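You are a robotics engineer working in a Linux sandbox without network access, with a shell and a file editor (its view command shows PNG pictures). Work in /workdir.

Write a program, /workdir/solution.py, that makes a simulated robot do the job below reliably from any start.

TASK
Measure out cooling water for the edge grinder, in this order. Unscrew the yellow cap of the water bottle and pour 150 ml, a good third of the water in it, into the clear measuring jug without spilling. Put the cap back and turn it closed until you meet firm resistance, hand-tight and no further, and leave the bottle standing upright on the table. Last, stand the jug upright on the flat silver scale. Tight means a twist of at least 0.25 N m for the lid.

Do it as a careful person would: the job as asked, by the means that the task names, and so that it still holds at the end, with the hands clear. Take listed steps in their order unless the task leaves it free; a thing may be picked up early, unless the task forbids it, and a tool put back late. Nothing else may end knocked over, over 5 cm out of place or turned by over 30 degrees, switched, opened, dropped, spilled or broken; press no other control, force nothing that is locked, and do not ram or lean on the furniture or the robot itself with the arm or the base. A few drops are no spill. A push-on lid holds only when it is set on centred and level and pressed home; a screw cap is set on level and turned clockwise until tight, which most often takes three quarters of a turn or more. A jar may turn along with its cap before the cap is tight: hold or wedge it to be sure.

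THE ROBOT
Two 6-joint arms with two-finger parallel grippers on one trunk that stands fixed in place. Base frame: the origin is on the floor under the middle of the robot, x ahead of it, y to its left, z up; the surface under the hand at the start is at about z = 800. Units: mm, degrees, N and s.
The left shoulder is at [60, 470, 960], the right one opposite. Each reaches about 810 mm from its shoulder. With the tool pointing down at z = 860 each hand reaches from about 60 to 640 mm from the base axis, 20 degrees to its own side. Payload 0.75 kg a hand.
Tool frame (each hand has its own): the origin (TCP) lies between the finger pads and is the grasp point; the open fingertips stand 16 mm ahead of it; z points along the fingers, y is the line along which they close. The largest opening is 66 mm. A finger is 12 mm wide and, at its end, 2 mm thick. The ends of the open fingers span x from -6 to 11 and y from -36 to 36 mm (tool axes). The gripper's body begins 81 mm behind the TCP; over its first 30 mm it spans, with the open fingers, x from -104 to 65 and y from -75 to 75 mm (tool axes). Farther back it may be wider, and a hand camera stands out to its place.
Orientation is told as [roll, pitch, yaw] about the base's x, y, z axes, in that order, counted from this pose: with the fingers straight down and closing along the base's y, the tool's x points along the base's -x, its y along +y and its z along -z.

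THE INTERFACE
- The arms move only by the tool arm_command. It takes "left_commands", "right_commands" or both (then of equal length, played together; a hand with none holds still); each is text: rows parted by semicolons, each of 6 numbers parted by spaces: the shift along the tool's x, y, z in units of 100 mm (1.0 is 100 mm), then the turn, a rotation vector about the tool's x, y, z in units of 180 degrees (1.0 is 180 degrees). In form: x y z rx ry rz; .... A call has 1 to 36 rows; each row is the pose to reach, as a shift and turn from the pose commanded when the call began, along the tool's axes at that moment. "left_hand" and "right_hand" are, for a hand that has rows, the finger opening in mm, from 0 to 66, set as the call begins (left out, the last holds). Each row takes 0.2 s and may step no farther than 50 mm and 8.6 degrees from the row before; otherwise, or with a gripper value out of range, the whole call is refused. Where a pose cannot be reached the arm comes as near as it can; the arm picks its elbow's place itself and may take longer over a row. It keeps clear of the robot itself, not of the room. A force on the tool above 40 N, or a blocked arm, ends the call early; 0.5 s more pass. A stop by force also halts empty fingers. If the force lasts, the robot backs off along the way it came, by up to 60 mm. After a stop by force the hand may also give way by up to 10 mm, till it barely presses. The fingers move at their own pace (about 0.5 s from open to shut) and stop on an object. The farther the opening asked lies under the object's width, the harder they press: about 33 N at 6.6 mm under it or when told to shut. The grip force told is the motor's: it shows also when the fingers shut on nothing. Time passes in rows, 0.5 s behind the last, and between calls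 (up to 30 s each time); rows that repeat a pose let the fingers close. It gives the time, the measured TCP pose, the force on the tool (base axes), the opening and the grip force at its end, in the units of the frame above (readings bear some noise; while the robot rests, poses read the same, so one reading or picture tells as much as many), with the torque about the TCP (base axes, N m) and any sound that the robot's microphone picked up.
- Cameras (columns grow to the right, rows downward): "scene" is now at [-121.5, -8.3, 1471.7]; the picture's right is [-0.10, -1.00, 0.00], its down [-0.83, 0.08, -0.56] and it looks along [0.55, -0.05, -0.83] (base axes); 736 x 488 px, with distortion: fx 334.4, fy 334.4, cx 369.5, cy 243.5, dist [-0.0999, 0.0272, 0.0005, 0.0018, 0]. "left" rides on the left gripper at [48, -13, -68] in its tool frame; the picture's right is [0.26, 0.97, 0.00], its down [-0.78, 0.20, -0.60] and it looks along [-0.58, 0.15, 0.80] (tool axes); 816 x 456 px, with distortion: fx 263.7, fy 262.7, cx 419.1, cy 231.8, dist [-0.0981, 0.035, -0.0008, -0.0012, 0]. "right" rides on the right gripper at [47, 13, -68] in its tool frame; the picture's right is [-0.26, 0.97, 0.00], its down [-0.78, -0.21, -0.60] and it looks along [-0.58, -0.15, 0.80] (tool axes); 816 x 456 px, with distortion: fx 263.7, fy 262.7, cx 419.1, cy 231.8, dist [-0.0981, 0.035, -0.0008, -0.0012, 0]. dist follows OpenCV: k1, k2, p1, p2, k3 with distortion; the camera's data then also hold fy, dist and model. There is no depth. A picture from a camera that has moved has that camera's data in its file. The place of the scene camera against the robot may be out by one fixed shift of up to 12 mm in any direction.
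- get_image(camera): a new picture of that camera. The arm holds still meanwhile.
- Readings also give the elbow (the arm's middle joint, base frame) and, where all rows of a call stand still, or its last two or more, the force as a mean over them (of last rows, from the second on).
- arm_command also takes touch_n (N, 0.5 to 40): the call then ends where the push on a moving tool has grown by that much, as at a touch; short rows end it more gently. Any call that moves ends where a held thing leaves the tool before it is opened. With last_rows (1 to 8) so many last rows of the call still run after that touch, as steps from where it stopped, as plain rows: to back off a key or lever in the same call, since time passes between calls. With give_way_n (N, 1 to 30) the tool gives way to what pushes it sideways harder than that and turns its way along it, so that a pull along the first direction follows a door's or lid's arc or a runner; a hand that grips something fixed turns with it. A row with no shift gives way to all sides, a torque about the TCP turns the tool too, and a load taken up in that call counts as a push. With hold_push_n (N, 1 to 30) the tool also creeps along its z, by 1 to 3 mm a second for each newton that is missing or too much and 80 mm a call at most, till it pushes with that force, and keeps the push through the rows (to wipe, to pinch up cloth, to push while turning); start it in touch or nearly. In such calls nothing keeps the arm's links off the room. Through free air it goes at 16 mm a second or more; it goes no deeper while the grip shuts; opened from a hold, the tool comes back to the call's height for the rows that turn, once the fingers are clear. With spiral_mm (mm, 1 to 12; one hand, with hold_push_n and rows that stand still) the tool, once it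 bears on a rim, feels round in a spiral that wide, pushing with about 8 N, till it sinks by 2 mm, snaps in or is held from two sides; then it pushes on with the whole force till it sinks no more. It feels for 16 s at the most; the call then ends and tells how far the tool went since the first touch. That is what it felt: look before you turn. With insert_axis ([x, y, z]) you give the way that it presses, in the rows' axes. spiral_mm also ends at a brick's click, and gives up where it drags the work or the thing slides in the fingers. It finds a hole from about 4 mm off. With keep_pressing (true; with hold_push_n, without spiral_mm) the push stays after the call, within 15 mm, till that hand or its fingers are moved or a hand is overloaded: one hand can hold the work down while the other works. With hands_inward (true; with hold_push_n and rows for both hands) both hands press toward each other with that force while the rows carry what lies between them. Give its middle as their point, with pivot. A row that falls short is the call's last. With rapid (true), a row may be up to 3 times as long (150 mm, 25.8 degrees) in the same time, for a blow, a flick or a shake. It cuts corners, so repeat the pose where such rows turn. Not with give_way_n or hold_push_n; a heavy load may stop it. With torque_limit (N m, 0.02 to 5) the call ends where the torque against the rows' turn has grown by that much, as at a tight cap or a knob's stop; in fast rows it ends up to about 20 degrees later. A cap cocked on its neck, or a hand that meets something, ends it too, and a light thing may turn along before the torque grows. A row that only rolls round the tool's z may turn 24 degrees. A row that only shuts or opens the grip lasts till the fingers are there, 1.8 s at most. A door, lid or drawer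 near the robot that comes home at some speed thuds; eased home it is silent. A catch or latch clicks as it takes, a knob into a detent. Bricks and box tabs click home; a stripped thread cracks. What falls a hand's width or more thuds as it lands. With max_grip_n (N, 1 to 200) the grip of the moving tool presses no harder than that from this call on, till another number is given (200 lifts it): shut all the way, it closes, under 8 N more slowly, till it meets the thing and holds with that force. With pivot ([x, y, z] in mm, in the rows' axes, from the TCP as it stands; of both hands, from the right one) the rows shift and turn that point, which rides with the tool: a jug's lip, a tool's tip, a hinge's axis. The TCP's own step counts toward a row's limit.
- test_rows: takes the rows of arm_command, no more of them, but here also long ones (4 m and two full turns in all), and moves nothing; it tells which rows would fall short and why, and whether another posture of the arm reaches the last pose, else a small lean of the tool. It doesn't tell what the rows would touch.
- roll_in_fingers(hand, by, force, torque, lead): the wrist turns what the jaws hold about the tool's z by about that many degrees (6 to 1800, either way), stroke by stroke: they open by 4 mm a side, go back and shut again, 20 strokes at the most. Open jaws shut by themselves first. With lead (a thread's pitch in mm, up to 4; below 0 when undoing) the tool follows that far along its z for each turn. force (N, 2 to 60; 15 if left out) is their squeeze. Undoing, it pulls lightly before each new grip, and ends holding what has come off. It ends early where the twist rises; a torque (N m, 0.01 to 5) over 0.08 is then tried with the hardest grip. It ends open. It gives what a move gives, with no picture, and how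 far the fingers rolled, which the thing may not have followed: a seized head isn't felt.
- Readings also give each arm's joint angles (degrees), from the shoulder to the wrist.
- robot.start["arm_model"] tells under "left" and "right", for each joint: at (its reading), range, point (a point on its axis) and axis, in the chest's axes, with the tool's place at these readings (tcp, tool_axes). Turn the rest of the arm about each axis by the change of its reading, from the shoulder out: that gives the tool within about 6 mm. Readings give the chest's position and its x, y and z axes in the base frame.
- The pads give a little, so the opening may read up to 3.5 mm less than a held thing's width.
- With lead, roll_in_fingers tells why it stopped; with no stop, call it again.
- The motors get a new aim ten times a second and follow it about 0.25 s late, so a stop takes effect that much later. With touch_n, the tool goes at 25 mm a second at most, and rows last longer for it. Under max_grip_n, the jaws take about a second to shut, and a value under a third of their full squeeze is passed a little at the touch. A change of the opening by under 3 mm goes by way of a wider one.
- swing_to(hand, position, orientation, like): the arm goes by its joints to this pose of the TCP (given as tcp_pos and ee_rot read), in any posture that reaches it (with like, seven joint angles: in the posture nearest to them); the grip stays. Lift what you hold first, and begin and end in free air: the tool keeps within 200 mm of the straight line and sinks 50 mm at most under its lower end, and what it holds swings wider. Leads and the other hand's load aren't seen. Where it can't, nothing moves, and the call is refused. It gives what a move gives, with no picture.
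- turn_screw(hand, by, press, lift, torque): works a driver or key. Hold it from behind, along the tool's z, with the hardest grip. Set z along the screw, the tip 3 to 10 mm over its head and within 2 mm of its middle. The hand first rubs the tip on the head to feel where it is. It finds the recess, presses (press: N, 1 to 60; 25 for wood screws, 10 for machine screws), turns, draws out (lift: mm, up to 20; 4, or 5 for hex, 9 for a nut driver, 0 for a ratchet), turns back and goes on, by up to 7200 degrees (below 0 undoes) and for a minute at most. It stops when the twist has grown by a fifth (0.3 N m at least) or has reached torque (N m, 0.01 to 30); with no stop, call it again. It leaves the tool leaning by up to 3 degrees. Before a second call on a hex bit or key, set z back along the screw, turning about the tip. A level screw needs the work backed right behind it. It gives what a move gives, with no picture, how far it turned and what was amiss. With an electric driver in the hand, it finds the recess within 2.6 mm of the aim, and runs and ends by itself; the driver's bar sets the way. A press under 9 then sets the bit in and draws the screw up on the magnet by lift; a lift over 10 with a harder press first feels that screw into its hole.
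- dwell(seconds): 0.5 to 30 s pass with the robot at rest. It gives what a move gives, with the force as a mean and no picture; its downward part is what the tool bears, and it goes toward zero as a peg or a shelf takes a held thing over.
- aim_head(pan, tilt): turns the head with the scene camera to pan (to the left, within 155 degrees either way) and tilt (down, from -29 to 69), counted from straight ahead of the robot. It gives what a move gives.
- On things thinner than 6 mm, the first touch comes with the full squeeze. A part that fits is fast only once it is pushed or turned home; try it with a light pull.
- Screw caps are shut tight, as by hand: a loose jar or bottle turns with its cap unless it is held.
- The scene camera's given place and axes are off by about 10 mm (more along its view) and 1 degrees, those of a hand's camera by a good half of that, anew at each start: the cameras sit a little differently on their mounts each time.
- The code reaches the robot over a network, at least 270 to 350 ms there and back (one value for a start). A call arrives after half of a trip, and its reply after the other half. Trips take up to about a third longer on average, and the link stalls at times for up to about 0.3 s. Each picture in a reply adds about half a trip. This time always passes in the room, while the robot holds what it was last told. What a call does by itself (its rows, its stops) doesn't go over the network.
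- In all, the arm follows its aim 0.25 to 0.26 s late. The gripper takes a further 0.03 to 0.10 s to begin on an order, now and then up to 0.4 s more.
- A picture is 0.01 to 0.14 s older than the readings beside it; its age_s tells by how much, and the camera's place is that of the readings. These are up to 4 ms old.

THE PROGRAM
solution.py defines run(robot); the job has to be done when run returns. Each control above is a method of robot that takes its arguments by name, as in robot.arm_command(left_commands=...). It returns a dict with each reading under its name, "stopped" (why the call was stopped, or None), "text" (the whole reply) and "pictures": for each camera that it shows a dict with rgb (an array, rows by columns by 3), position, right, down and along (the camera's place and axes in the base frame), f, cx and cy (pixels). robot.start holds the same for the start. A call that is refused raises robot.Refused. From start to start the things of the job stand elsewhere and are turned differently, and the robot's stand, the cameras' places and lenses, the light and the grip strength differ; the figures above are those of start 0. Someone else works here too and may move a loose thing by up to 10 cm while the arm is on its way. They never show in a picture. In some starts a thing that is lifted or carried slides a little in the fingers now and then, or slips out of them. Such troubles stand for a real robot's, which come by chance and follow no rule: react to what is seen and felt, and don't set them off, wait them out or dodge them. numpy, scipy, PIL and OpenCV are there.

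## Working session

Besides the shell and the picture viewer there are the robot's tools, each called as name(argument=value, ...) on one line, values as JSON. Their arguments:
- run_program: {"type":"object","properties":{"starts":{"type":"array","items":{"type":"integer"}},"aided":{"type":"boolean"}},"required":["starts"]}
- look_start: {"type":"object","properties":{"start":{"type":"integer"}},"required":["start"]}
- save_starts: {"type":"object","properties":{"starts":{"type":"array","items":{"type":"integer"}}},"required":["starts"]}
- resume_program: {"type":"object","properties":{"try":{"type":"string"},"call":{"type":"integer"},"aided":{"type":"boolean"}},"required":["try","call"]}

Start 0 reads:
clock: 0.0
left_tcp_pos: [303.3, 183.7, 1151.2]
left_ee_rot: [0.5, 0.4, 0.0]
left_contact_force: [-0.3, 0.5, 0.2]
left_moment: [0.06, 0.03, 0.0]
left_gripper_width: 66.0
left_finger_force: 0.0
left_joint angles: [49.6, 7.0, 0.0, 63.5, 0.0, 110.2, 49.5]
left_elbow: [121.9, 396.9, 1250.9]
right_tcp_pos: [273.7, -95.5, 1151.1]
right_ee_rot: [-0.6, 0.3, 0.1]
right_contact_force: [1.1, 0.6, 0.4]
right_moment: [0.01, 0.01, -0.03]
right_gripper_width: 66.0
right_finger_force: 0.0
right_joint angles: [60.3, 21.4, 0.0, 42.3, 0.1, 117.1, 60.2]
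right_elbow: [142.1, -327.0, 1218.1]
chest position: [0.1, -0.1, 960.1]
chest axes: [[1.0, 0.0, 0.0], [0.0, 1.0, 0.0], [0.0, 0.0, 1.0]]
head pan, tilt: [-5.5, 56.1]
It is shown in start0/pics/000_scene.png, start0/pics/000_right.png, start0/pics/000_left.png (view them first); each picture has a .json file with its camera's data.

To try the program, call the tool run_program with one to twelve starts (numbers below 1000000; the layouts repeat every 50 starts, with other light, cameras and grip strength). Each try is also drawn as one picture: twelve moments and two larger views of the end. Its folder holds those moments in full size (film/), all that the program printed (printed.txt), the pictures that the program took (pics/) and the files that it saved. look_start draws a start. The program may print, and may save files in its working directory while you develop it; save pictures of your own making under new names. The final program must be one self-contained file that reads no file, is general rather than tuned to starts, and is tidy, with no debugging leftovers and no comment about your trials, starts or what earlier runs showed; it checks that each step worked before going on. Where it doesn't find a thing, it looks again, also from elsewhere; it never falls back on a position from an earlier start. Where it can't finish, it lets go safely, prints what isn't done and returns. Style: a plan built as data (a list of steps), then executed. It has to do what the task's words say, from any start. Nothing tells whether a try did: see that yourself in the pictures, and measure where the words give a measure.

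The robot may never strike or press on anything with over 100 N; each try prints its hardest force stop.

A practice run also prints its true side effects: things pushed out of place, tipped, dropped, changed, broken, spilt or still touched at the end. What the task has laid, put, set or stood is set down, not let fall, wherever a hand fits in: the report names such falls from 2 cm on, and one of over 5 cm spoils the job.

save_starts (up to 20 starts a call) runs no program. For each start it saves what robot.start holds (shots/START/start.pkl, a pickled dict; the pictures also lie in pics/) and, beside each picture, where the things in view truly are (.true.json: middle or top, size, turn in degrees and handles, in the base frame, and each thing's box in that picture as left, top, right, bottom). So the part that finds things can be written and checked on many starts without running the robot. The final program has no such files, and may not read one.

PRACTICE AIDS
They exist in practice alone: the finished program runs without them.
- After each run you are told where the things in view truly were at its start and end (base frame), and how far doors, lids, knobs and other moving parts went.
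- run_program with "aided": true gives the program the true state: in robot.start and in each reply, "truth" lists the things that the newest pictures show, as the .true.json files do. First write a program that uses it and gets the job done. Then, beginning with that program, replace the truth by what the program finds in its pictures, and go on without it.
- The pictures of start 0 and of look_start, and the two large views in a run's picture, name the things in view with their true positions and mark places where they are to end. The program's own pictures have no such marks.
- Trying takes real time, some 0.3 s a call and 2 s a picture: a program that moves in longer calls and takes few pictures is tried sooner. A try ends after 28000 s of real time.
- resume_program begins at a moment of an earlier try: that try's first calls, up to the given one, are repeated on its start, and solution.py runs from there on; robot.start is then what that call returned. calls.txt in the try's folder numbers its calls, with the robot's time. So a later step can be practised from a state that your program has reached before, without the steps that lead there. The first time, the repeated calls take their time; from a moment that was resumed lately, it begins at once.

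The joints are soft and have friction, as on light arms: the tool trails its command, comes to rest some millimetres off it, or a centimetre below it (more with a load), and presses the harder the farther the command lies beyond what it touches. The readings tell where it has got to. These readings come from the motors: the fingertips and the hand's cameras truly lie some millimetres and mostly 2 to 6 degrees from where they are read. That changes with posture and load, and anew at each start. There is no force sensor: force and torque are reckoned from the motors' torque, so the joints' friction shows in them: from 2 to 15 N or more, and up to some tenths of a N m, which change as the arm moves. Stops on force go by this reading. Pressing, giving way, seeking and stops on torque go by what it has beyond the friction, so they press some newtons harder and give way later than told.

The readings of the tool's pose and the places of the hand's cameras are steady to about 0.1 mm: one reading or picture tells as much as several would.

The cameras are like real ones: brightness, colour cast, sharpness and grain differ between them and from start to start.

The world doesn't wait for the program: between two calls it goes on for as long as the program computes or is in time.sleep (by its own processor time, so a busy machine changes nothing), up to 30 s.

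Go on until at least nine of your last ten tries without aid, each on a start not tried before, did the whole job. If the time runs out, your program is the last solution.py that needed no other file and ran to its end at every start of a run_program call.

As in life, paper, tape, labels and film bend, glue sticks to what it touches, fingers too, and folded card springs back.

```bash
cd /workdir; ls -laR . | head -50; cat start0/pics/*.json; nproc; free -g; python3 -c "import cv2, scipy, numpy; print(cv2.__version__, scipy.__version__, numpy.__version__)"; python3 --version
```

```text
.:
total 16
drwxr-xr-x  4 agent agent 4096 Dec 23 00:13 .
drwxr-xr-x 22 root  root  4096 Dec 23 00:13 ..
drwxr-xr-x  2 agent agent 4096 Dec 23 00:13 pics
drwxr-xr-x  3 agent agent 4096 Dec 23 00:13 start0

./pics:
total 8
drwxr-xr-x 2 agent agent 4096 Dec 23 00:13 .
drwxr-xr-x 4 agent agent 4096 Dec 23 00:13 ..

./start0:
total 12
drwxr-xr-x 3 agent agent 4096 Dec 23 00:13 .
drwxr-xr-x 4 agent agent 4096 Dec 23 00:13 ..
drwxr-xr-x 2 agent agent 4096 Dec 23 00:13 pics

./start0/pics:
total 1488
drwxr-xr-x 2 agent agent   4096 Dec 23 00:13 .
drwxr-xr-x 3 agent agent   4096 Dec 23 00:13 ..
-rw-r--r-- 1 agent agent    274 Jan  1  1970 000_left.json
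-rw-r--r-- 1 agent agent 489791 Jan  1  1970 000_left.png
-rw-r--r-- 1 agent agent    276 Jan  1  1970 000_right.json
-rw-r--r-- 1 agent agent 524919 Jan  1  1970 000_right.png
-rw-r--r-- 1 agent agent    274 Jan  1  1970 000_scene.json
-rw-r--r-- 1 agent agent 480161 Jan  1  1970 000_scene.png
{"position": [257.6, 171.1, 1218.5], "right": [-0.2545, 0.967, 0.0112], "down": [0.7801, 0.1985, 0.5934], "along": [0.5716, 0.1597, -0.8048], "f": 263.7, "cx": 419.1, "cy": 231.8, "fy": 262.7, "dist": [-0.0981, 0.035, -0.0008, -0.0012, 0], "model": "radial", "age_s": 0.113}{"position": [226.6, -81.3, 1219.1], "right": [0.2553, 0.9668, -0.0111], "down": [0.7793, -0.199, 0.5941], "along": [0.5722, -0.1603, -0.8043], "f": 263.7, "cx": 419.1, "cy": 231.8, "fy": 262.7, "dist": [-0.0981, 0.035, -0.0008, -0.0012, 0], "model": "radial", "age_s": 0.094}{"position": [-121.5, -8.3, 1471.7], "right": [-0.0965, -0.9953, 0.0], "down": [-0.8266, 0.0802, -0.557], "along": [0.5544, -0.0538, -0.8305], "f": 334.4, "cx": 369.5, "cy": 243.5, "fy": 334.4, "dist": [-0.0999, 0.0272, 0.0005, 0.0018, 0], "model": "radial", "age_s": 0.115}2
               total        used        free      shared  buff/cache   available
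Mem:               3           0           3           0           0           3
Swap:              0           0           0
4.12.0 1.16.1 2.3.5
Python 3.13.15
```

View /workdir/start0/pics/000_scene.png

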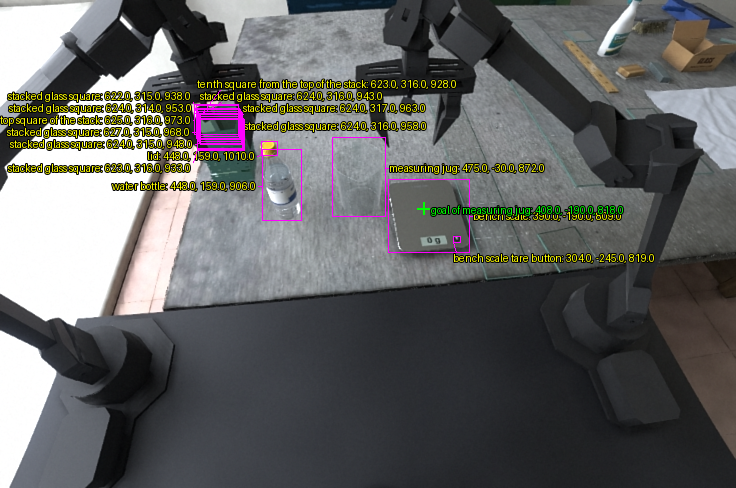

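View /workdir/start0/pics/000_right.png

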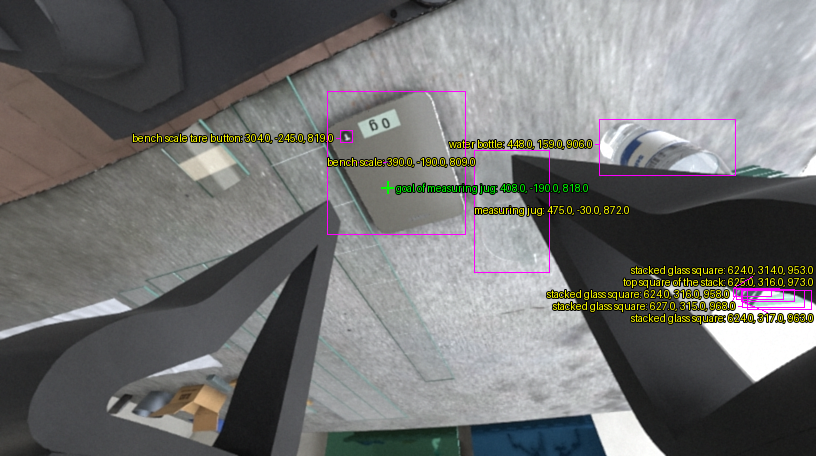

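View /workdir/start0/pics/000_left.png

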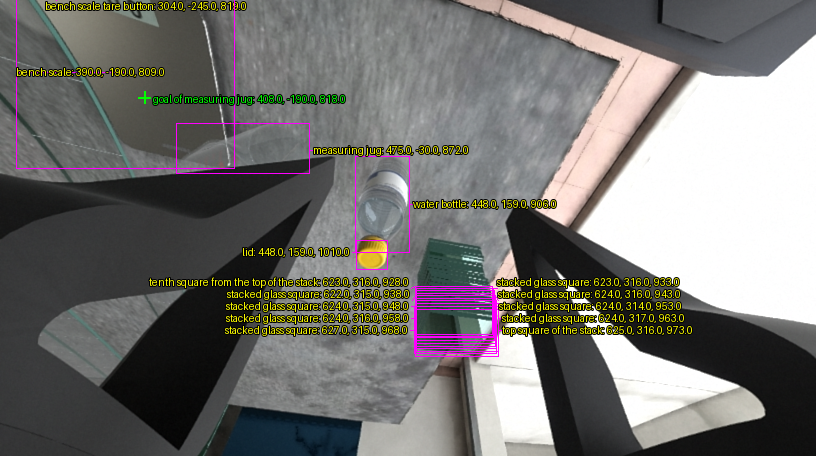

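save_starts(starts=[0,1,2,3,4,5,6,7,8,9,10,11,12,13,14,15,16,17,18,19])

```text
shots/0: start.pkl, pics/000_scene.true.json, pics/000_right.true.json, pics/000_left.true.json
shots/1: start.pkl, pics/000_scene.true.json, pics/000_right.true.json, pics/000_left.true.json
shots/2: start.pkl, pics/000_scene.true.json, pics/000_right.true.json, pics/000_left.true.json
shots/3: start.pkl, pics/000_scene.true.json, pics/000_right.true.json, pics/000_left.true.json
shots/4: start.pkl, pics/000_scene.true.json, pics/000_right.true.json, pics/000_left.true.json
shots/5: start.pkl, pics/000_scene.true.json, pics/000_right.true.json, pics/000_left.true.json
shots/6: start.pkl, pics/000_scene.true.json, pics/000_right.true.json, pics/000_left.true.json
shots/7: start.pkl, pics/000_scene.true.json, pics/000_right.true.json, pics/000_left.true.json
shots/8: start.pkl, pics/000_scene.true.json, pics/000_right.true.json, pics/000_left.true.json
shots/9: start.pkl, pics/000_scene.true.json, pics/000_right.true.json, pics/000_left.true.json
shots/10: start.pkl, pics/000_scene.true.json, pics/000_right.true.json, pics/000_left.true.json
shots/11: start.pkl, pics/000_scene.true.json, pics/000_right.true.json, pics/000_left.true.json
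shots/12: start.pkl, pics/000_scene.true.json, pics/000_right.true.json, pics/000_left.true.json
shots/13: start.pkl, pics/000_scene.true.json, pics/000_right.true.json, pics/000_left.true.json
shots/14: start.pkl, pics/000_scene.true.json, pics/000_right.true.json, pics/000_left.true.json
shots/15: start.pkl, pics/000_scene.true.json, pics/000_right.true.json, pics/000_left.true.json
shots/16: start.pkl, pics/000_scene.true.json, pics/000_right.true.json, pics/000_left.true.json
shots/17: start.pkl, pics/000_scene.true.json, pics/000_right.true.json, pics/000_left.true.json
shots/18: start.pkl, pics/000_scene.true.json, pics/000_right.true.json, pics/000_left.true.json
shots/19: start.pkl, pics/000_scene.true.json, pics/000_right.true.json, pics/000_left.true.json
```

```bash
cd /workdir; ls -R shots/0; cat shots/0/pics/000_scene.true.json | head -c 5000; echo; python3 -c "
import pickle,pprint
s=pickle.load(open('shots/0/start.pkl','rb'))
for k,v in s.items():
    if k=='pictures':
        for c,p in v.items():
            print(c,{a:(b if a!='rgb' else b.shape) for a,b in p.items()})
    else: print(k,':',v)
"
```

```text
shots/0:
pics
start.pkl

shots/0/pics:
000_left.json
000_left.png
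000_left.true.json
000_right.json
000_right.png
000_right.true.json
000_scene.json
000_scene.png
000_scene.true.json
{"time_s": 0.0, "things": [{"name": "water bottle", "centre": [448.0, 159.0, 906.0], "size": [64.0, 64.0, 213.0], "yaw": 11.0, "tilt": 0, "foot_top_z": [800.0, 1013.0], "box": [262, 149, 301, 220]}, {"name": "measuring jug", "centre": [475.0, -30.0, 872.0], "size": [173.0, 120.0, 145.0], "yaw": 0.0, "tilt": 0, "foot_top_z": [800.0, 945.0], "handles": [[555.0, -30.0, 880.0]], "box": [332, 137, 385, 216]}, {"name": "bench scale pan", "top": [408.0, -190.0, 818.0], "size": [146.0, 140.0], "yaw": -90.0}, {"name": "lid", "centre": [448.0, 159.0, 1010.0], "size": [32.0, 32.0, 13.0], "yaw": 10.0, "tilt": 0, "foot_top_z": [1003.0, 1016.0], "box": [261, 141, 277, 155]}, {"name": "bench scale tare button", "centre": [304.0, -245.0, 819.0], "handles": [[304.0, -245.0, 821.0]], "moves": "slides", "axis": [0.0, 0.0, -1.0], "now": -0.0, "shut_open": [0.0, 2.0], "box": [453, 236, 460, 242]}, {"name": "bench scale", "centre": [390.0, -190.0, 809.0], "size": [170.0, 220.0, 18.0], "yaw": -90.0, "tilt": 0, "foot_top_z": [800.0, 818.0], "box": [388, 179, 469, 252]}, {"name": "top square of the stack", "centre": [625.0, 316.0, 973.0], "size": [109.0, 109.0, 5.0], "yaw": -89.0, "tilt": 1, "foot_top_z": [970.0, 976.0], "box": [194, 104, 238, 134]}, {"name": "stacked glass square", "centre": [627.0, 315.0, 968.0], "size": [109.0, 109.0, 5.0], "yaw": -90.0, "tilt": 1, "foot_top_z": [965.0, 971.0], "box": [196, 105, 238, 136]}, {"name": "stacked glass square", "centre": [624.0, 317.0, 963.0], "size": [109.0, 109.0, 5.0], "yaw": -90.0, "tilt": 1, "foot_top_z": [960.0, 966.0], "box": [196, 108, 239, 138]}, {"name": "stacked glass square", "centre": [624.0, 316.0, 958.0], "size": [109.0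, 109.0, 5.0], "yaw": -90.0, "tilt": 1, "foot_top_z": [955.0, 961.0], "box": [197, 109, 240, 139]}, {"name": "stacked glass square", "centre": [624.0, 314.0, 953.0], "size": [109.0, 109.0, 5.0], "yaw": -89.0, "tilt": 1, "foot_top_z": [950.0, 956.0], "box": [198, 111, 241, 141]}, {"name": "stacked glass square", "centre": [624.0, 315.0, 948.0], "size": [109.0, 109.0, 5.0], "yaw": -89.0, "tilt": 1, "foot_top_z": [945.0, 951.0], "box": [199, 113, 241, 143]}, {"name": "stacked glass square", "centre": [624.0, 316.0, 943.0], "size": [109.0, 109.0, 5.0], "yaw": -89.0, "tilt": 1, "foot_top_z": [940.0, 946.0], "box": [200, 114, 242, 144]}, {"name": "stacked glass square", "centre": [622.0, 315.0, 938.0], "size": [109.0, 109.0, 5.0], "yaw": -89.0, "tilt": 1, "foot_top_z": [935.0, 941.0], "box": [197, 116, 242, 148]}, {"name": "stacked glass square", "centre": [623.0, 316.0, 933.0], "size": [109.0, 109.0, 5.0], "yaw": -89.0, "tilt": 1, "foot_top_z": [930.0, 937.0], "box": [197, 118, 243, 149]}, {"name": "tenth square from the top of the stack", "centre": [623.0, 316.0, 928.0], "size": [109.0, 109.0, 5.0], "yaw": -89.0, "tilt": 1, "foot_top_z": [925.0, 932.0], "box": [197, 119, 244, 150]}]}
stopped : None
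text : clock: 0.0
left_tcp_pos: [303.3, 183.7, 1151.2]
left_ee_rot: [0.5, 0.4, 0.0]
left_contact_force: [-0.3, 0.5, 0.2]
left_moment: [0.06, 0.03, 0.0]
left_gripper_width: 66.0
left_finger_force: 0.0
left_joint angles: [49.6, 7.0, 0.0, 63.5, 0.0, 110.2, 49.5]
left_elbow: [121.9, 396.9, 1250.9]
right_tcp_pos: [273.7, -95.5, 1151.1]
right_ee_rot: [-0.6, 0.3, 0.1]
right_contact_force: [1.1, 0.6, 0.4]
right_moment: [0.01, 0.01, -0.03]
right_gripper_width: 66.0
right_finger_force: 0.0
right_joint angles: [60.3, 21.4, 0.0, 42.3, 0.1, 117.1, 60.2]
right_elbow: [142.1, -327.0, 1218.1]
chest position: [0.1, -0.1, 960.1]
chest axes: [[1.0, 0.0, 0.0], [0.0, 1.0, 0.0], [0.0, 0.0, 1.0]]
head pan, tilt: [-5.5, 56.1]
clock : 0.0
left_tcp_pos : [303.3, 183.7, 1151.2]
left_ee_rot : [0.5, 0.4, 0.0]
left_contact_force : [-0.3, 0.5, 0.2]
left_moment : [0.06, 0.03, 0.0]
left_gripper_width : 66.0
left_finger_force : 0.0
left_joint angles : [49.6, 7.0, 0.0, 63.5, 0.0, 110.2, 49.5]
left_elbow : [121.9, 396.9, 1250.9]
right_tcp_pos : [273.7, -95.5, 1151.1]
right_ee_rot : [-0.6, 0.3, 0.1]
right_contact_force : [1.1, 0.6, 0.4]
right_moment : [0.01, 0.01, -0.03]
right_gripper_width : 66.0
right_finger_force : 0.0
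right_joint angles : [60.3, 21.4, 0.0, 42.3, 0.1, 117.1, 60.2]
right_elbow : [142.1, -327.0, 1218.1]
chest position : [0.1, -0.1, 960.1]
chest axes : [[1.0, 0.0, 0.0], [0.0, 1.0, 0.0], [0.0, 0.0, 1.0]]
head pan, tilt : [-5.5, 56.1]
scene {'position': array([-121.5,   -8.3, 1471.7]), 'right': array([-0.0965, -0.9953,  0.    ]), 'down': array([-0.8266,  0.0802, -0.557 ]), 'along': array([ 0.5544, -0.0538, -0.8305]), 'f': 334.4, 'cx': 369.5, 'cy': 243.5, 'fy': 334.4, 'dist': array([-0.0999,  0.0272,  0.0005,  0.0018,  0.    ]), 'model': 'radial', 'age_s': 0.115, 'rgb': (488, 736, 3)}
right {'position': array([ 226.6,  -81.3, 1219.1]), 'right': array([ 0.2553,  0.9668, -0.0111]), 'down': array([ 0.7793, -0.199 ,  0.5941]), 'along': array([ 0.5722, -0.1603, -0.8043]), 'f': 263.7, 'cx': 419.1, 'cy': 231.8, 'fy': 262.7, 'dist': array([-0.0981,  0.035 , -0.0008, -0.0012,  0.    ]), 'model': 'radial', 'age_s': 0.094, 'rgb': (456, 816, 3)}
left {'position': array([ 257.6,  171.1, 1218.5]), 'right': array([-0.2545,  0.967 ,  0.0112]), 'down': array([0.7801, 0.1985, 0.5934]), 'along': array([ 0.5716,  0.1597, -0.8048]), 'f': 263.7, 'cx': 419.1, 'cy': 231.8, 'fy': 262.7, 'dist': array([-0.0981,  0.035 , -0.0008, -0.0012,  0.    ]), 'model': 'radial', 'age_s': 0.113, 'rgb': (456, 816, 3)}
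arm_model : {'left': {'at': [49.64, 6.95, 0.0, 63.49, 0.0, 110.23, 49.55], 'range': [[-175.0, 175.0], [-104.0, 70.0], [0.0, 0.0], [2.0, 178.0], [-175.0, 175.0], [-105.0, 126.0], [-175.0, 175.0]], 'point': [[60.0, 470.0, -48.0], [60.0, 470.0, 0.0], [60.0, 470.0, 0.0], [121.8, 397.3, 290.6], [243.8, 253.7, 357.5], [304.9, 181.9, 391.0], [304.1, 182.8, 286.2]], 'axis': [[0.0, 0.0, -1.0], [0.762, 0.6475, 0.0], [0.0, 0.0, 0.0], [0.762, 0.6475, 0.0], [-0.6102, 0.7181, -0.3347], [0.762, 0.6475, 0.0], [0.0076, -0.009, 0.9999]], 'slides': [False, False, False, False, False, False, False], 'tcp': [303.4, 183.7, 191.3], 'tool_axes': [[-1.0, 0.0008, 0.0069], [0.0009, 1.0, 0.009], [-0.0069, 0.009, -0.9999]]}, 'right': {'at': [60.25, 21.37, 0.0, 42.25, 0.05, 117.08, 60.17], 'range': [[-175.0, 175.0], [-104.0, 70.0], [0.0, 0.0], [2.0, 178.0], [-175.0, 175.0], [-105.0, 126.0], [-175.0, 175.0]], 'point': [[60.0, -470.0, -48.1], [60.0, -470.0, 0.0], [60.0, -470.0, 0.0], [141.8, -326.9, 257.7], [230.7, -171.4, 346.5], [275.1, -93.6, 390.9], [274.4, -94.7, 286.2]], 'axis': [[0.0, 0.0, 1.0], [-0.8682, 0.4962, 0.0], [0.0, 0.0, 0.0], [-0.8682, 0.4962, 0.0], [0.4445, 0.7778, 0.4443], [-0.8684, 0.4958, 0.0008], [-0.0068, -0.0103, -0.9999]], 'slides': [False, False, False, False, False, False, False], 'tcp': [273.8, -95.6, 191.2], 'tool_axes': [[-1.0, -0.0011, 0.006], [-0.0011, 0.9999, -0.0103], [-0.006, -0.0103, -0.9999]]}}
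```

```bash
cd /workdir; mkdir -p dev; cat > dev/summ.py <<'E'
import json,pickle,glob,sys,os
for s in sorted(int(x) for x in os.listdir('shots')):
    T={}
    for f in glob.glob(f'shots/{s}/pics/*.true.json'):
        for t in json.load(open(f))['things']: T[t['name']]=t
    st=pickle.load(open(f'shots/{s}/start.pkl','rb'))
    print(s, 'L',st['left_tcp_pos'],'R',st['right_tcp_pos'],st['head pan, tilt'],st['chest position'])
    for n,t in T.items():
        if 'stacked' in n or 'tenth' in n or 'tare' in n: continue
        print('   ',n,t.get('centre',t.get('top')),t.get('size'),t.get('yaw'),t.get('foot_top_z'),t.get('handles',''))
E
python3 dev/summ.py
python3 -c "
from PIL import Image
for k in range(2):
    im=Image.new('RGB',(736*3,488*3))
    for i in range(9):
        im.paste(Image.open(f'shots/{k*9+i}/pics/000_scene.png'),(736*(i%3),488*(i//3)))
    im.save(f'dev/m{k}.png')
"
```

```text
0 L [303.3, 183.7, 1151.2] R [273.7, -95.5, 1151.1] [-5.5, 56.1] [0.1, -0.1, 960.1]
    water bottle [448.0, 159.0, 906.0] [64.0, 64.0, 213.0] 11.0 [800.0, 1013.0] 
    measuring jug [475.0, -30.0, 872.0] [173.0, 120.0, 145.0] 0.0 [800.0, 945.0] [[555.0, -30.0, 880.0]]
    bench scale pan [408.0, -190.0, 818.0] [146.0, 140.0] -90.0 None 
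    lid [448.0, 159.0, 1010.0] [32.0, 32.0, 13.0] 10.0 [1003.0, 1016.0] 
    bench scale [390.0, -190.0, 809.0] [170.0, 220.0, 18.0] -90.0 [800.0, 818.0] 
    top square of the stack [625.0, 316.0, 973.0] [109.0, 109.0, 5.0] -89.0 [970.0, 976.0] 
1 L [287.7, 208.0, 1152.8] R [300.3, -470.0, 1158.5] [-5.6, 46.9] [0.0, 0.1, 959.9]
    water bottle [362.0, 245.0, 906.0] [64.0, 64.0, 213.0] -38.0 [800.0, 1013.0] 
    measuring jug [611.0, 102.0, 872.0] [173.0, 120.0, 145.0] -26.0 [800.0, 945.0] [[683.0, 66.0, 880.0]]
    bench scale pan [458.0, -90.0, 818.0] [146.0, 140.0] -90.0 None 
    lid [362.0, 245.0, 1010.0] [32.0, 32.0, 13.0] -38.0 [1003.0, 1016.0] 
    single glass square [308.0, -417.0, 802.0] [109.0, 109.0, 5.0] -83.0 [800.0, 805.0] 
    first square of the single glass strip [302.0, -247.0, 802.0] [109.0, 109.0, 5.0] -91.0 [800.0, 805.0] 
    second square of the single glass strip [411.0, -249.0, 802.0] [109.0, 109.0, 5.0] -91.0 [800.0, 805.0] 
2 L [306.8, 285.0, 1174.2] R [300.4, -469.7, 1158.3] [15.2, 44.8] [0.2, -0.1, 960.1]
    water bottle [331.0, 135.0, 906.0] [64.0, 64.0, 213.0] -97.0 [800.0, 1013.0] 
    measuring jug [507.0, 205.0, 872.0] [173.0, 120.0, 145.0] 144.0 [800.0, 945.0] [[442.0, 252.0, 880.0]]
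    bench scale pan [408.0, -90.0, 818.0] [146.0, 140.0] -90.0 None 
    lid [331.0, 135.0, 1010.0] [32.0, 32.0, 13.0] -97.0 [1003.0, 1016.0] 
    single glass square [258.0, -417.0, 802.0] [109.0, 109.0, 5.0] -83.0 [800.0, 805.0] 
    top square of the stack [625.0, 416.0, 973.0] [109.0, 109.0, 5.0] -89.0 [970.0, 976.0] 
    first square of the single glass strip [252.0, -247.0, 802.0] [109.0, 109.0, 5.0] -91.0 [800.0, 805.0] 
3 L [293.5, 199.3, 1151.5] R [280.8, -74.7, 1150.7] [-2.0, 52.1] [-0.0, -0.0, 960.1]
    water bottle [347.0, 116.0, 906.0] [64.0, 64.0, 213.0] 135.0 [800.0, 1013.0] 
    measuring jug [514.0, 53.0, 872.0] [173.0, 120.0, 145.0] -61.0 [800.0, 945.0] [[553.0, -17.0, 880.0]]
    bench scale pan [408.0, -190.0, 818.0] [146.0, 140.0] -90.0 None 
    lid [347.0, 116.0, 1010.0] [32.0, 32.0, 13.0] 135.0 [1003.0, 1016.0] 
    bench scale [390.0, -190.0, 809.0] [170.0, 220.0, 18.0] -90.0 [800.0, 818.0] 
    top square of the stack [625.0, 316.0, 973.0] [109.0, 109.0, 5.0] -89.0 [970.0, 976.0] 
4 L [306.6, 178.7, 1151.9] R [270.9, -103.5, 1151.5] [9.4, 44.7] [0.1, 0.1, 959.9]
    water bottle [435.0, 17.0, 906.0] [64.0, 64.0, 213.0] 15.0 [800.0, 1013.0] 
    measuring jug [567.0, 116.0, 872.0] [173.0, 120.0, 145.0] 84.0 [800.0, 945.0] [[575.0, 196.0, 880.0]]
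    bench scale pan [408.0, -140.0, 818.0] [146.0, 140.0] -90.0 None 
    lid [435.0, 17.0, 1010.0] [32.0, 32.0, 13.0] 15.0 [1003.0, 1016.0] 
    bench scale [390.0, -140.0, 809.0] [170.0, 220.0, 18.0] -90.0 [800.0, 818.0] 
    first square of the single glass strip [252.0, -297.0, 802.0] [109.0, 109.0, 5.0] -91.0 [800.0, 805.0] 
    second square of the single glass strip [361.0, -299.0, 802.0] [109.0, 109.0, 5.0] -91.0 [800.0, 805.0] 
    top square of the stack [625.0, 365.0, 973.0] [109.0, 109.0, 5.0] -89.0 [970.0, 976.0] 
5 L [259.8, 128.8, 1150.9] R [260.6, -127.1, 1151.5] [9.4, 47.6] [0.1, -0.1, 960.0]
    water bottle [386.0, 106.0, 906.0] [64.0, 64.0, 213.0] 173.0 [800.0, 1013.0] 
    measuring jug [523.0, -16.0, 872.0] [173.0, 120.0, 145.0] -1.0 [800.0, 945.0] [[603.0, -18.0, 880.0]]
    bench scale pan [408.0, -190.0, 818.0] [146.0, 140.0] -90.0 None 
    lid [386.0, 106.0, 1010.0] [32.0, 32.0, 13.0] 173.0 [1003.0, 1016.0] 
    bench scale [390.0, -190.0, 809.0] [170.0, 220.0, 18.0] -90.0 [800.0, 818.0] 
    first square of the single glass strip [252.0, -347.0, 802.0] [109.0, 109.0, 5.0] -91.0 [800.0, 805.0] 
    second square of the single glass strip [361.0, -349.0, 802.0] [109.0, 109.0, 5.0] -91.0 [800.0, 805.0] 
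    top square of the stack [625.0, 315.0, 973.0] [109.0, 109.0, 5.0] -89.0 [970.0, 976.0] 
6 L [264.3, 120.7, 1150.8] R [266.4, -115.2, 1172.3] [10.3, 54.0] [0.1, 0.1, 960.0]
    water bottle [393.0, 96.0, 906.0] [64.0, 64.0, 213.0] -84.0 [800.0, 1013.0] 
    measuring jug [513.0, -64.0, 872.0] [173.0, 120.0, 145.0] -5.0 [800.0, 945.0] [[593.0, -71.0, 880.0]]
    bench scale pan [408.0, -240.0, 818.0] [146.0, 140.0] -90.0 None 
    lid [393.0, 96.0, 1010.0] [32.0, 32.0, 13.0] -84.0 [1003.0, 1016.0] 
    bench scale [390.0, -240.0, 809.0] [170.0, 220.0, 18.0] -90.0 [800.0, 818.0] 
    top square of the stack [625.0, 265.0, 973.0] [109.0, 109.0, 5.0] -89.0 [970.0, 976.0] 
7 L [295.1, 196.4, 1151.9] R [281.8, -70.7, 1151.1] [0.7, 47.3] [-0.0, 0.1, 960.0]
    water bottle [427.0, 190.0, 906.0] [64.0, 64.0, 213.0] -100.0 [800.0, 1013.0] 
    measuring jug [414.0, 41.0, 872.0] [173.0, 120.0, 145.0] -179.0 [800.0, 945.0] [[334.0, 39.0, 880.0]]
    bench scale pan [458.0, -140.0, 818.0] [146.0, 140.0] -90.0 None 
    lid [427.0, 190.0, 1010.0] [32.0, 32.0, 13.0] -100.0 [1003.0, 1016.0] 
    bench scale [440.0, -140.0, 809.0] [170.0, 220.0, 18.0] -90.0 [800.0, 818.0] 
    first square of the single glass strip [302.0, -297.0, 802.0] [109.0, 109.0, 5.0] -91.0 [800.0, 805.0] 
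    second square of the single glass strip [411.0, -299.0, 802.0] [109.0, 109.0, 5.0] -91.0 [800.0, 805.0] 
8 L [310.5, 171.3, 1151.7] R [300.2, -470.1, 1158.3] [-7.0, 51.5] [0.0, -0.1, 960.0]
    water bottle [426.0, 183.0, 906.0] [64.0, 64.0, 213.0] -159.0 [800.0, 1013.0] 
    measuring jug [592.0, 70.0, 872.0] [173.0, 120.0, 145.0] -19.0 [800.0, 945.0] [[668.0, 44.0, 880.0]]
    bench scale pan [408.0, -140.0, 818.0] [146.0, 140.0] -90.0 None 
    lid [426.0, 183.0, 1010.0] [32.0, 32.0, 13.0] -159.0 [1003.0, 1016.0] 
    single glass square [258.0, -467.0, 802.0] [109.0, 109.0, 5.0] -83.0 [800.0, 805.0] 
    first square of the single glass strip [252.0, -297.0, 802.0] [109.0, 109.0, 5.0] -91.0 [800.0, 805.0] 
    second square of the single glass strip [361.0, -299.0, 802.0] [109.0, 109.0, 5.0] -91.0 [800.0, 805.0] 
    top square of the stack [625.0, 366.0, 973.0] [109.0, 109.0, 5.0] -89.0 [970.0, 976.0] 
    third square of the single glass strip [470.0, -301.0, 802.0] [109.0, 109.0, 5.0] -91.0 [800.0, 805.0] 
9 L [301.1, 187.6, 1151.6] R [300.3, -470.5, 1158.0] [0.1, 36.1] [0.2, -0.1, 960.1]
    water bottle [505.0, 205.0, 906.0] [64.0, 64.0, 213.0] 167.0 [800.0, 1013.0] 
    measuring jug [475.0, 20.0, 872.0] [173.0, 120.0, 145.0] 0.0 [800.0, 945.0] [[555.0, 20.0, 880.0]]
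    bench scale pan [408.0, -140.0, 818.0] [146.0, 140.0] -90.0 None 
    lid [505.0, 205.0, 1010.0] [32.0, 32.0, 13.0] 166.0 [1003.0, 1016.0] 
    single glass square [258.0, -467.0, 802.0] [109.0, 109.0, 5.0] -83.0 [800.0, 805.0] 
    first square of the single glass strip [252.0, -297.0, 802.0] [109.0, 109.0, 5.0] -91.0 [800.0, 805.0] 
    second square of the single glass strip [361.0, -299.0, 802.0] [109.0, 109.0, 5.0] -91.0 [800.0, 805.0] 
    top square of the stack [625.0, 366.0, 973.0] [109.0, 109.0, 5.0] -89.0 [970.0, 976.0] 
10 L [275.3, 223.5, 1151.9] R [300.7, -470.6, 1158.3] [-2.1, 47.8] [-0.1, 0.3, 959.9]
    water bottle [343.0, 173.0, 906.0] [64.0, 64.0, 213.0] 21.0 [800.0, 1013.0] 
    measuring jug [596.0, 97.0, 872.0] [173.0, 120.0, 145.0] -16.0 [800.0, 945.0] [[673.0, 75.0, 880.0]]
    bench scale pan [408.0, -90.0, 818.0] [146.0, 140.0] -90.0 None 
    lid [343.0, 173.0, 1010.0] [32.0, 32.0, 13.0] 21.0 [1003.0, 1016.0] 
    single glass square [258.0, -417.0, 802.0] [109.0, 109.0, 5.0] -83.0 [800.0, 805.0] 
    first square of the single glass strip [252.0, -247.0, 802.0] [109.0, 109.0, 5.0] -91.0 [800.0, 805.0] 
    second square of the single glass strip [361.0, -249.0, 802.0] [109.0, 109.0, 5.0] -91.0 [800.0, 805.0] 
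    first square of the left glass strip [506.0, -588.0, 802.0] [109.0, 109.0, 5.0] -90.0 [800.0, 805.0] 
    top square of the stack [625.0, 416.0, 973.0] [109.0, 109.0, 5.0] -89.0 [970.0, 976.0] 
11 L [271.8, 102.3, 1151.5] R [253.4, -140.9, 1151.6] [-3.9, 41.3] [-0.0, -0.0, 960.1]
    water bottle [322.0, 18.0, 906.0] [64.0, 64.0, 213.0] -142.0 [800.0, 1013.0] 
    measuring jug [562.0, 17.0, 872.0] [173.0, 120.0, 145.0] -21.0 [800.0, 945.0] [[636.0, -13.0, 880.0]]
    bench scale pan [408.0, -190.0, 818.0] [146.0, 140.0] -90.0 None 
    lid [322.0, 18.0, 1010.0] [32.0, 32.0, 13.0] -142.0 [1003.0, 1016.0] 
    bench scale [390.0, -190.0, 809.0] [170.0, 220.0, 18.0] -90.0 [800.0, 818.0] 
    first square of the single glass strip [252.0, -347.0, 802.0] [109.0, 109.0, 5.0] -91.0 [800.0, 805.0] 
    second square of the single glass strip [361.0, -349.0, 802.0] [109.0, 109.0, 5.0] -91.0 [800.0, 805.0] 
12 L [287.3, 208.2, 1151.5] R [300.6, -469.6, 1158.2] [14.7, 56.1] [-0.0, -0.1, 960.0]
    water bottle [400.0, 242.0, 906.0] [64.0, 64.0, 213.0] 9.0 [800.0, 1013.0] 
    measuring jug [430.0, 91.0, 872.0] [173.0, 120.0, 145.0] 176.0 [800.0, 945.0] [[350.0, 96.0, 880.0]]
    bench scale pan [408.0, -90.0, 818.0] [146.0, 140.0] -90.0 None 
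    lid [400.0, 242.0, 1010.0] [32.0, 32.0, 13.0] 9.0 [1003.0, 1016.0] 
    single glass square [258.0, -417.0, 802.0] [109.0, 109.0, 5.0] -83.0 [800.0, 805.0] 
    first square of the single glass strip [252.0, -247.0, 802.0] [109.0, 109.0, 5.0] -91.0 [800.0, 805.0] 
    second square of the single glass strip [361.0, -249.0, 802.0] [109.0, 109.0, 5.0] -91.0 [800.0, 805.0] 
    first square of the left glass strip [506.0, -588.0, 802.0] [109.0, 109.0, 5.0] -90.0 [800.0, 805.0] 
    top square of the stack [625.0, 416.0, 973.0] [109.0, 109.0, 5.0] -89.0 [970.0, 976.0] 
13 L [292.6, 200.1, 1151.8] R [276.9, -85.9, 1150.8] [10.8, 37.9] [0.2, 0.0, 960.1]
    water bottle [436.0, 160.0, 906.0] [64.0, 64.0, 213.0] -141.0 [800.0, 1013.0] 
    measuring jug [558.0, 24.0, 872.0] [173.0, 120.0, 145.0] -179.0 [800.0, 945.0] [[478.0, 23.0, 880.0]]
    bench scale pan [458.0, -140.0, 818.0] [146.0, 140.0] -90.0 None 
    lid [436.0, 160.0, 1010.0] [32.0, 32.0, 13.0] -141.0 [1003.0, 1016.0] 
    bench scale [440.0, -140.0, 809.0] [170.0, 220.0, 18.0] -90.0 [800.0, 818.0] 
    first square of the single glass strip [302.0, -297.0, 802.0] [109.0, 109.0, 5.0] -91.0 [800.0, 805.0] 
    second square of the single glass strip [411.0, -299.0, 802.0] [109.0, 109.0, 5.0] -91.0 [800.0, 805.0] 
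14 L [297.3, 192.9, 1151.8] R [300.6, -469.9, 1158.0] [4.9, 52.6] [0.0, -0.1, 960.0]
    water bottle [494.0, 195.0, 906.0] [64.0, 64.0, 213.0] -23.0 [800.0, 1013.0] 
    measuring jug [475.0, 20.0, 872.0] [173.0, 120.0, 145.0] 0.0 [800.0, 945.0] [[555.0, 20.0, 880.0]]
    bench scale pan [408.0, -140.0, 818.0] [146.0, 140.0] -90.0 None 
    lid [494.0, 195.0, 1010.0] [32.0, 32.0, 13.0] -23.0 [1003.0, 1016.0] 
    single glass square [258.0, -467.0, 802.0] [109.0, 109.0, 5.0] -83.0 [800.0, 805.0] 
    first square of the single glass strip [252.0, -297.0, 802.0] [109.0, 109.0, 5.0] -91.0 [800.0, 805.0] 
    second square of the single glass strip [361.0, -299.0, 802.0] [109.0, 109.0, 5.0] -91.0 [800.0, 805.0] 
    top square of the stack [625.0, 366.0, 973.0] [109.0, 109.0, 5.0] -89.0 [970.0, 976.0] 
    third square of the single glass strip [470.0, -301.0, 802.0] [109.0, 109.0, 5.0] -91.0 [800.0, 805.0] 
15 L [301.9, 290.4, 1152.0] R [300.5, -469.9, 1158.6] [14.2, 52.7] [-0.4, -0.1, 960.0]
    water bottle [499.0, 280.0, 906.0] [64.0, 64.0, 213.0] 64.0 [800.0, 1013.0] 
    measuring jug [567.0, 114.0, 872.0] [173.0, 120.0, 145.0] 41.0 [800.0, 945.0] [[628.0, 166.0, 880.0]]
    bench scale pan [408.0, -90.0, 818.0] [146.0, 140.0] -90.0 None 
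    lid [499.0, 280.0, 1010.0] [32.0, 32.0, 13.0] 64.0 [1003.0, 1016.0] 
    single glass square [258.0, -417.0, 802.0] [109.0, 109.0, 5.0] -83.0 [800.0, 805.0] 
    top square of the stack [625.0, 416.0, 973.0] [109.0, 109.0, 5.0] -89.0 [970.0, 976.0] 
16 L [254.8, 139.5, 1151.6] R [300.3, -470.2, 1158.1] [1.0, 45.5] [-0.1, -0.1, 959.9]
    water bottle [479.0, 151.0, 906.0] [64.0, 64.0, 213.0] 79.0 [800.0, 1013.0] 
    measuring jug [459.0, 26.0, 872.0] [173.0, 120.0, 145.0] 4.0 [800.0, 945.0] [[539.0, 31.0, 880.0]]
    bench scale pan [408.0, -140.0, 818.0] [146.0, 140.0] -90.0 None 
    lid [479.0, 151.0, 1010.0] [32.0, 32.0, 13.0] 79.0 [1003.0, 1016.0] 
    single glass square [258.0, -467.0, 802.0] [109.0, 109.0, 5.0] -83.0 [800.0, 805.0] 
    first square of the single glass strip [252.0, -297.0, 802.0] [109.0, 109.0, 5.0] -91.0 [800.0, 805.0] 
    second square of the single glass strip [361.0, -299.0, 802.0] [109.0, 109.0, 5.0] -91.0 [800.0, 805.0] 
    third square of the single glass strip [470.0, -301.0, 802.0] [109.0, 109.0, 5.0] -91.0 [800.0, 805.0] 
    first square of the left glass strip [506.0, -638.0, 802.0] [109.0, 109.0, 5.0] -90.0 [800.0, 805.0] 
17 L [269.2, 109.3, 1151.3] R [265.1, -118.1, 1151.2] [-4.8, 39.5] [0.1, 0.0, 960.1]
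    water bottle [358.0, 74.0, 906.0] [64.0, 64.0, 213.0] -104.0 [800.0, 1013.0] 
    measuring jug [535.0, 52.0, 872.0] [173.0, 120.0, 145.0] -4.0 [800.0, 945.0] [[615.0, 47.0, 880.0]]
    bench scale pan [408.0, -140.0, 818.0] [146.0, 140.0] -90.0 None 
    lid [358.0, 74.0, 1010.0] [32.0, 32.0, 13.0] -104.0 [1003.0, 1016.0] 
    bench scale [390.0, -140.0, 809.0] [170.0, 220.0, 18.0] -90.0 [800.0, 818.0] 
    first square of the single glass strip [252.0, -297.0, 802.0] [109.0, 109.0, 5.0] -91.0 [800.0, 805.0] 
    second square of the single glass strip [361.0, -299.0, 802.0] [109.0, 109.0, 5.0] -91.0 [800.0, 805.0] 
    third square of the single glass strip [470.0, -301.0, 802.0] [109.0, 109.0, 5.0] -91.0 [800.0, 805.0] 
18 L [295.3, 296.6, 1152.6] R [300.3, -470.4, 1158.6] [3.6, 59.1] [0.1, 0.1, 960.2]
    water bottle [332.0, 252.0, 906.0] [64.0, 64.0, 213.0] 135.0 [800.0, 1013.0] 
    measuring jug [330.0, 112.0, 872.0] [173.0, 120.0, 145.0] -172.0 [800.0, 945.0] [[250.0, 101.0, 880.0]]
    bench scale pan [408.0, -140.0, 818.0] [146.0, 140.0] -90.0 None 
    lid [332.0, 252.0, 1010.0] [32.0, 32.0, 13.0] 134.0 [1003.0, 1016.0] 
    single glass square [258.0, -467.0, 802.0] [109.0, 109.0, 5.0] -83.0 [800.0, 805.0] 
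    top square of the stack [625.0, 366.0, 973.0] [109.0, 109.0, 5.0] -89.0 [970.0, 976.0] 
    first square of the single glass strip [252.0, -297.0, 802.0] [109.0, 109.0, 5.0] -91.0 [800.0, 805.0] 
    second square of the single glass strip [361.0, -299.0, 802.0] [109.0, 109.0, 5.0] -91.0 [800.0, 805.0] 
19 L [309.2, 282.3, 1152.6] R [300.5, -469.7, 1158.6] [19.4, 45.3] [-0.1, 0.0, 959.9]
    water bottle [398.0, 252.0, 906.0] [64.0, 64.0, 213.0] -144.0 [800.0, 1013.0] 
    measuring jug [528.0, 149.0, 872.0] [173.0, 120.0, 145.0] 82.0 [800.0, 945.0] [[540.0, 229.0, 880.0]]
    bench scale pan [408.0, -90.0, 818.0] [146.0, 140.0] -90.0 None 
    lid [398.0, 252.0, 1010.0] [32.0, 32.0, 13.0] -144.0 [1003.0, 1016.0] 
    single glass square [258.0, -417.0, 802.0] [109.0, 109.0, 5.0] -83.0 [800.0, 805.0] 
    top square of the stack [625.0, 416.0, 973.0] [109.0, 109.0, 5.0] -89.0 [970.0, 976.0] 
```

View /workdir/dev/m0.png

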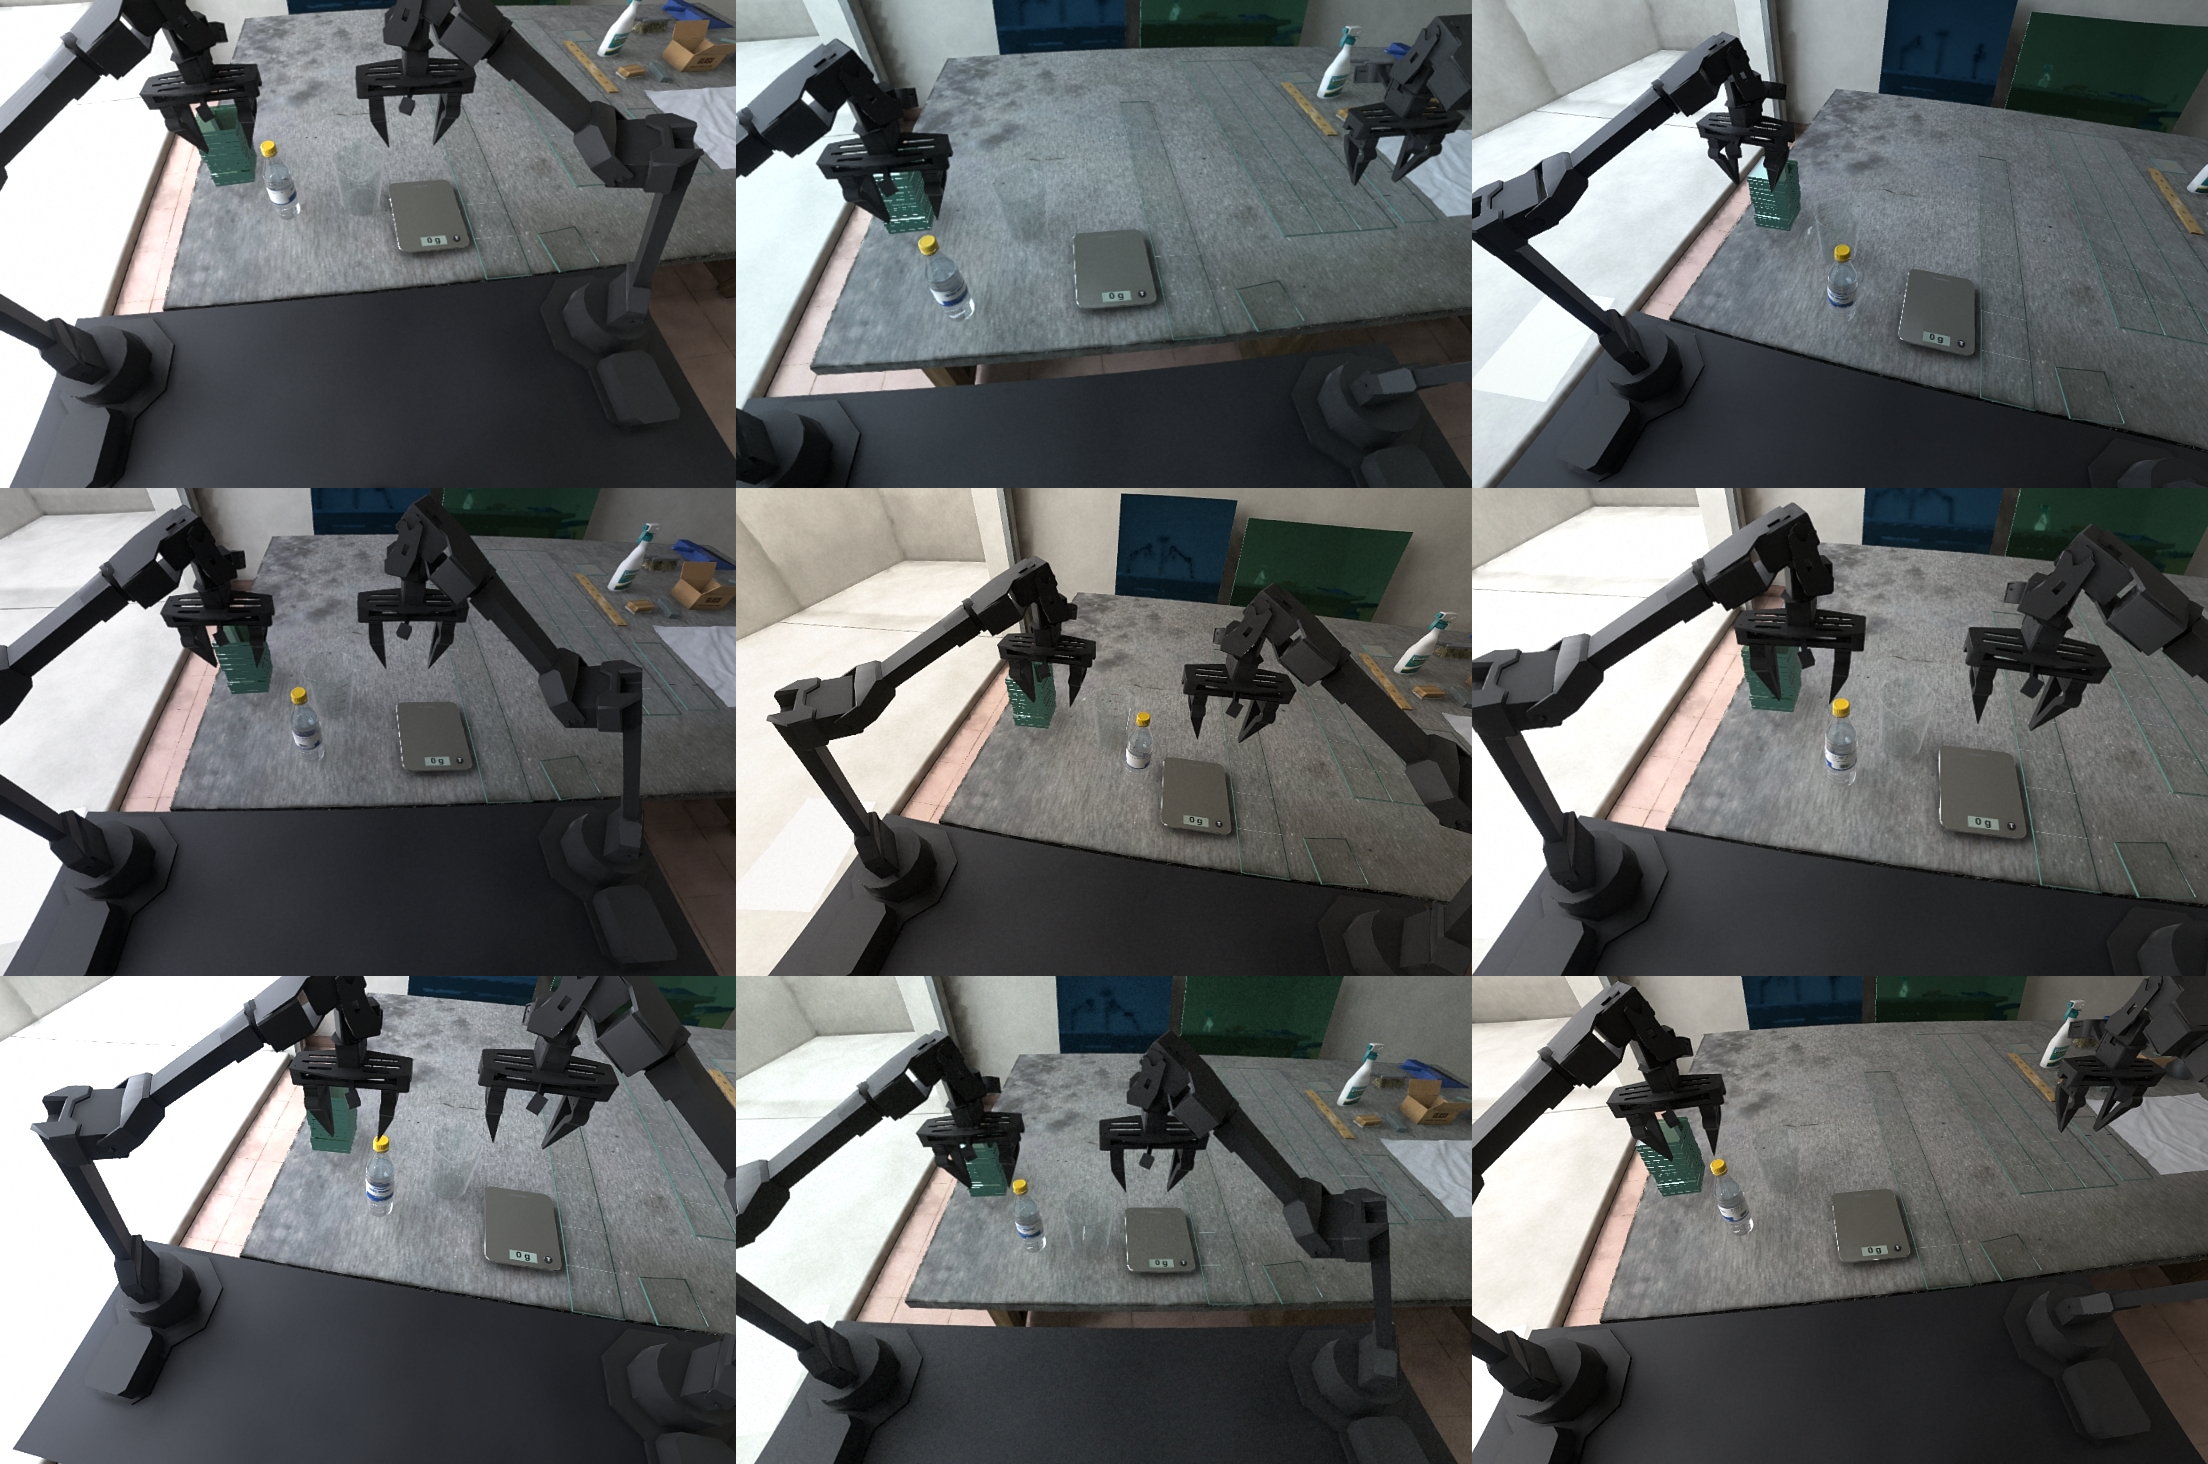

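```bash
cd /workdir; cat > dev/crop.py <<'E'
import json,sys,numpy as np,cv2
from PIL import Image
name=sys.argv[1]; cam=sys.argv[2]; S=int(sys.argv[3]); Z=int(sys.argv[4]); starts=[int(a) for a in sys.argv[5:]]
ims=[]
for s in starts:
    T={t['name']:t for t in json.load(open(f'shots/{s}/pics/000_{cam}.true.json'))['things']}
    if name not in T: continue
    b=T[name]['box']; cx=(b[0]+b[2])//2; cy=(b[1]+b[3])//2
    im=Image.open(f'shots/{s}/pics/000_{cam}.png').crop((cx-S//2,cy-S//2,cx+S//2,cy+S//2)).resize((S*Z,S*Z),Image.BICUBIC)
    ims.append(im)
n=min(3,len(ims)); r=(len(ims)+n-1)//n
M=Image.new('RGB',(n*S*Z,r*S*Z))
for i,im in enumerate(ims): M.paste(im,((i%n)*S*Z,(i//n)*S*Z))
M.save('dev/crop.png')
E
python3 dev/crop.py "measuring jug" scene 110 5 0 1 7 12 18 19; cp dev/crop.png dev/c1.png;  python3 dev/crop.py "water bottle" scene 100 5 1 10 18; cp dev/crop.png dev/c2.png
```

```text
(no output)
```

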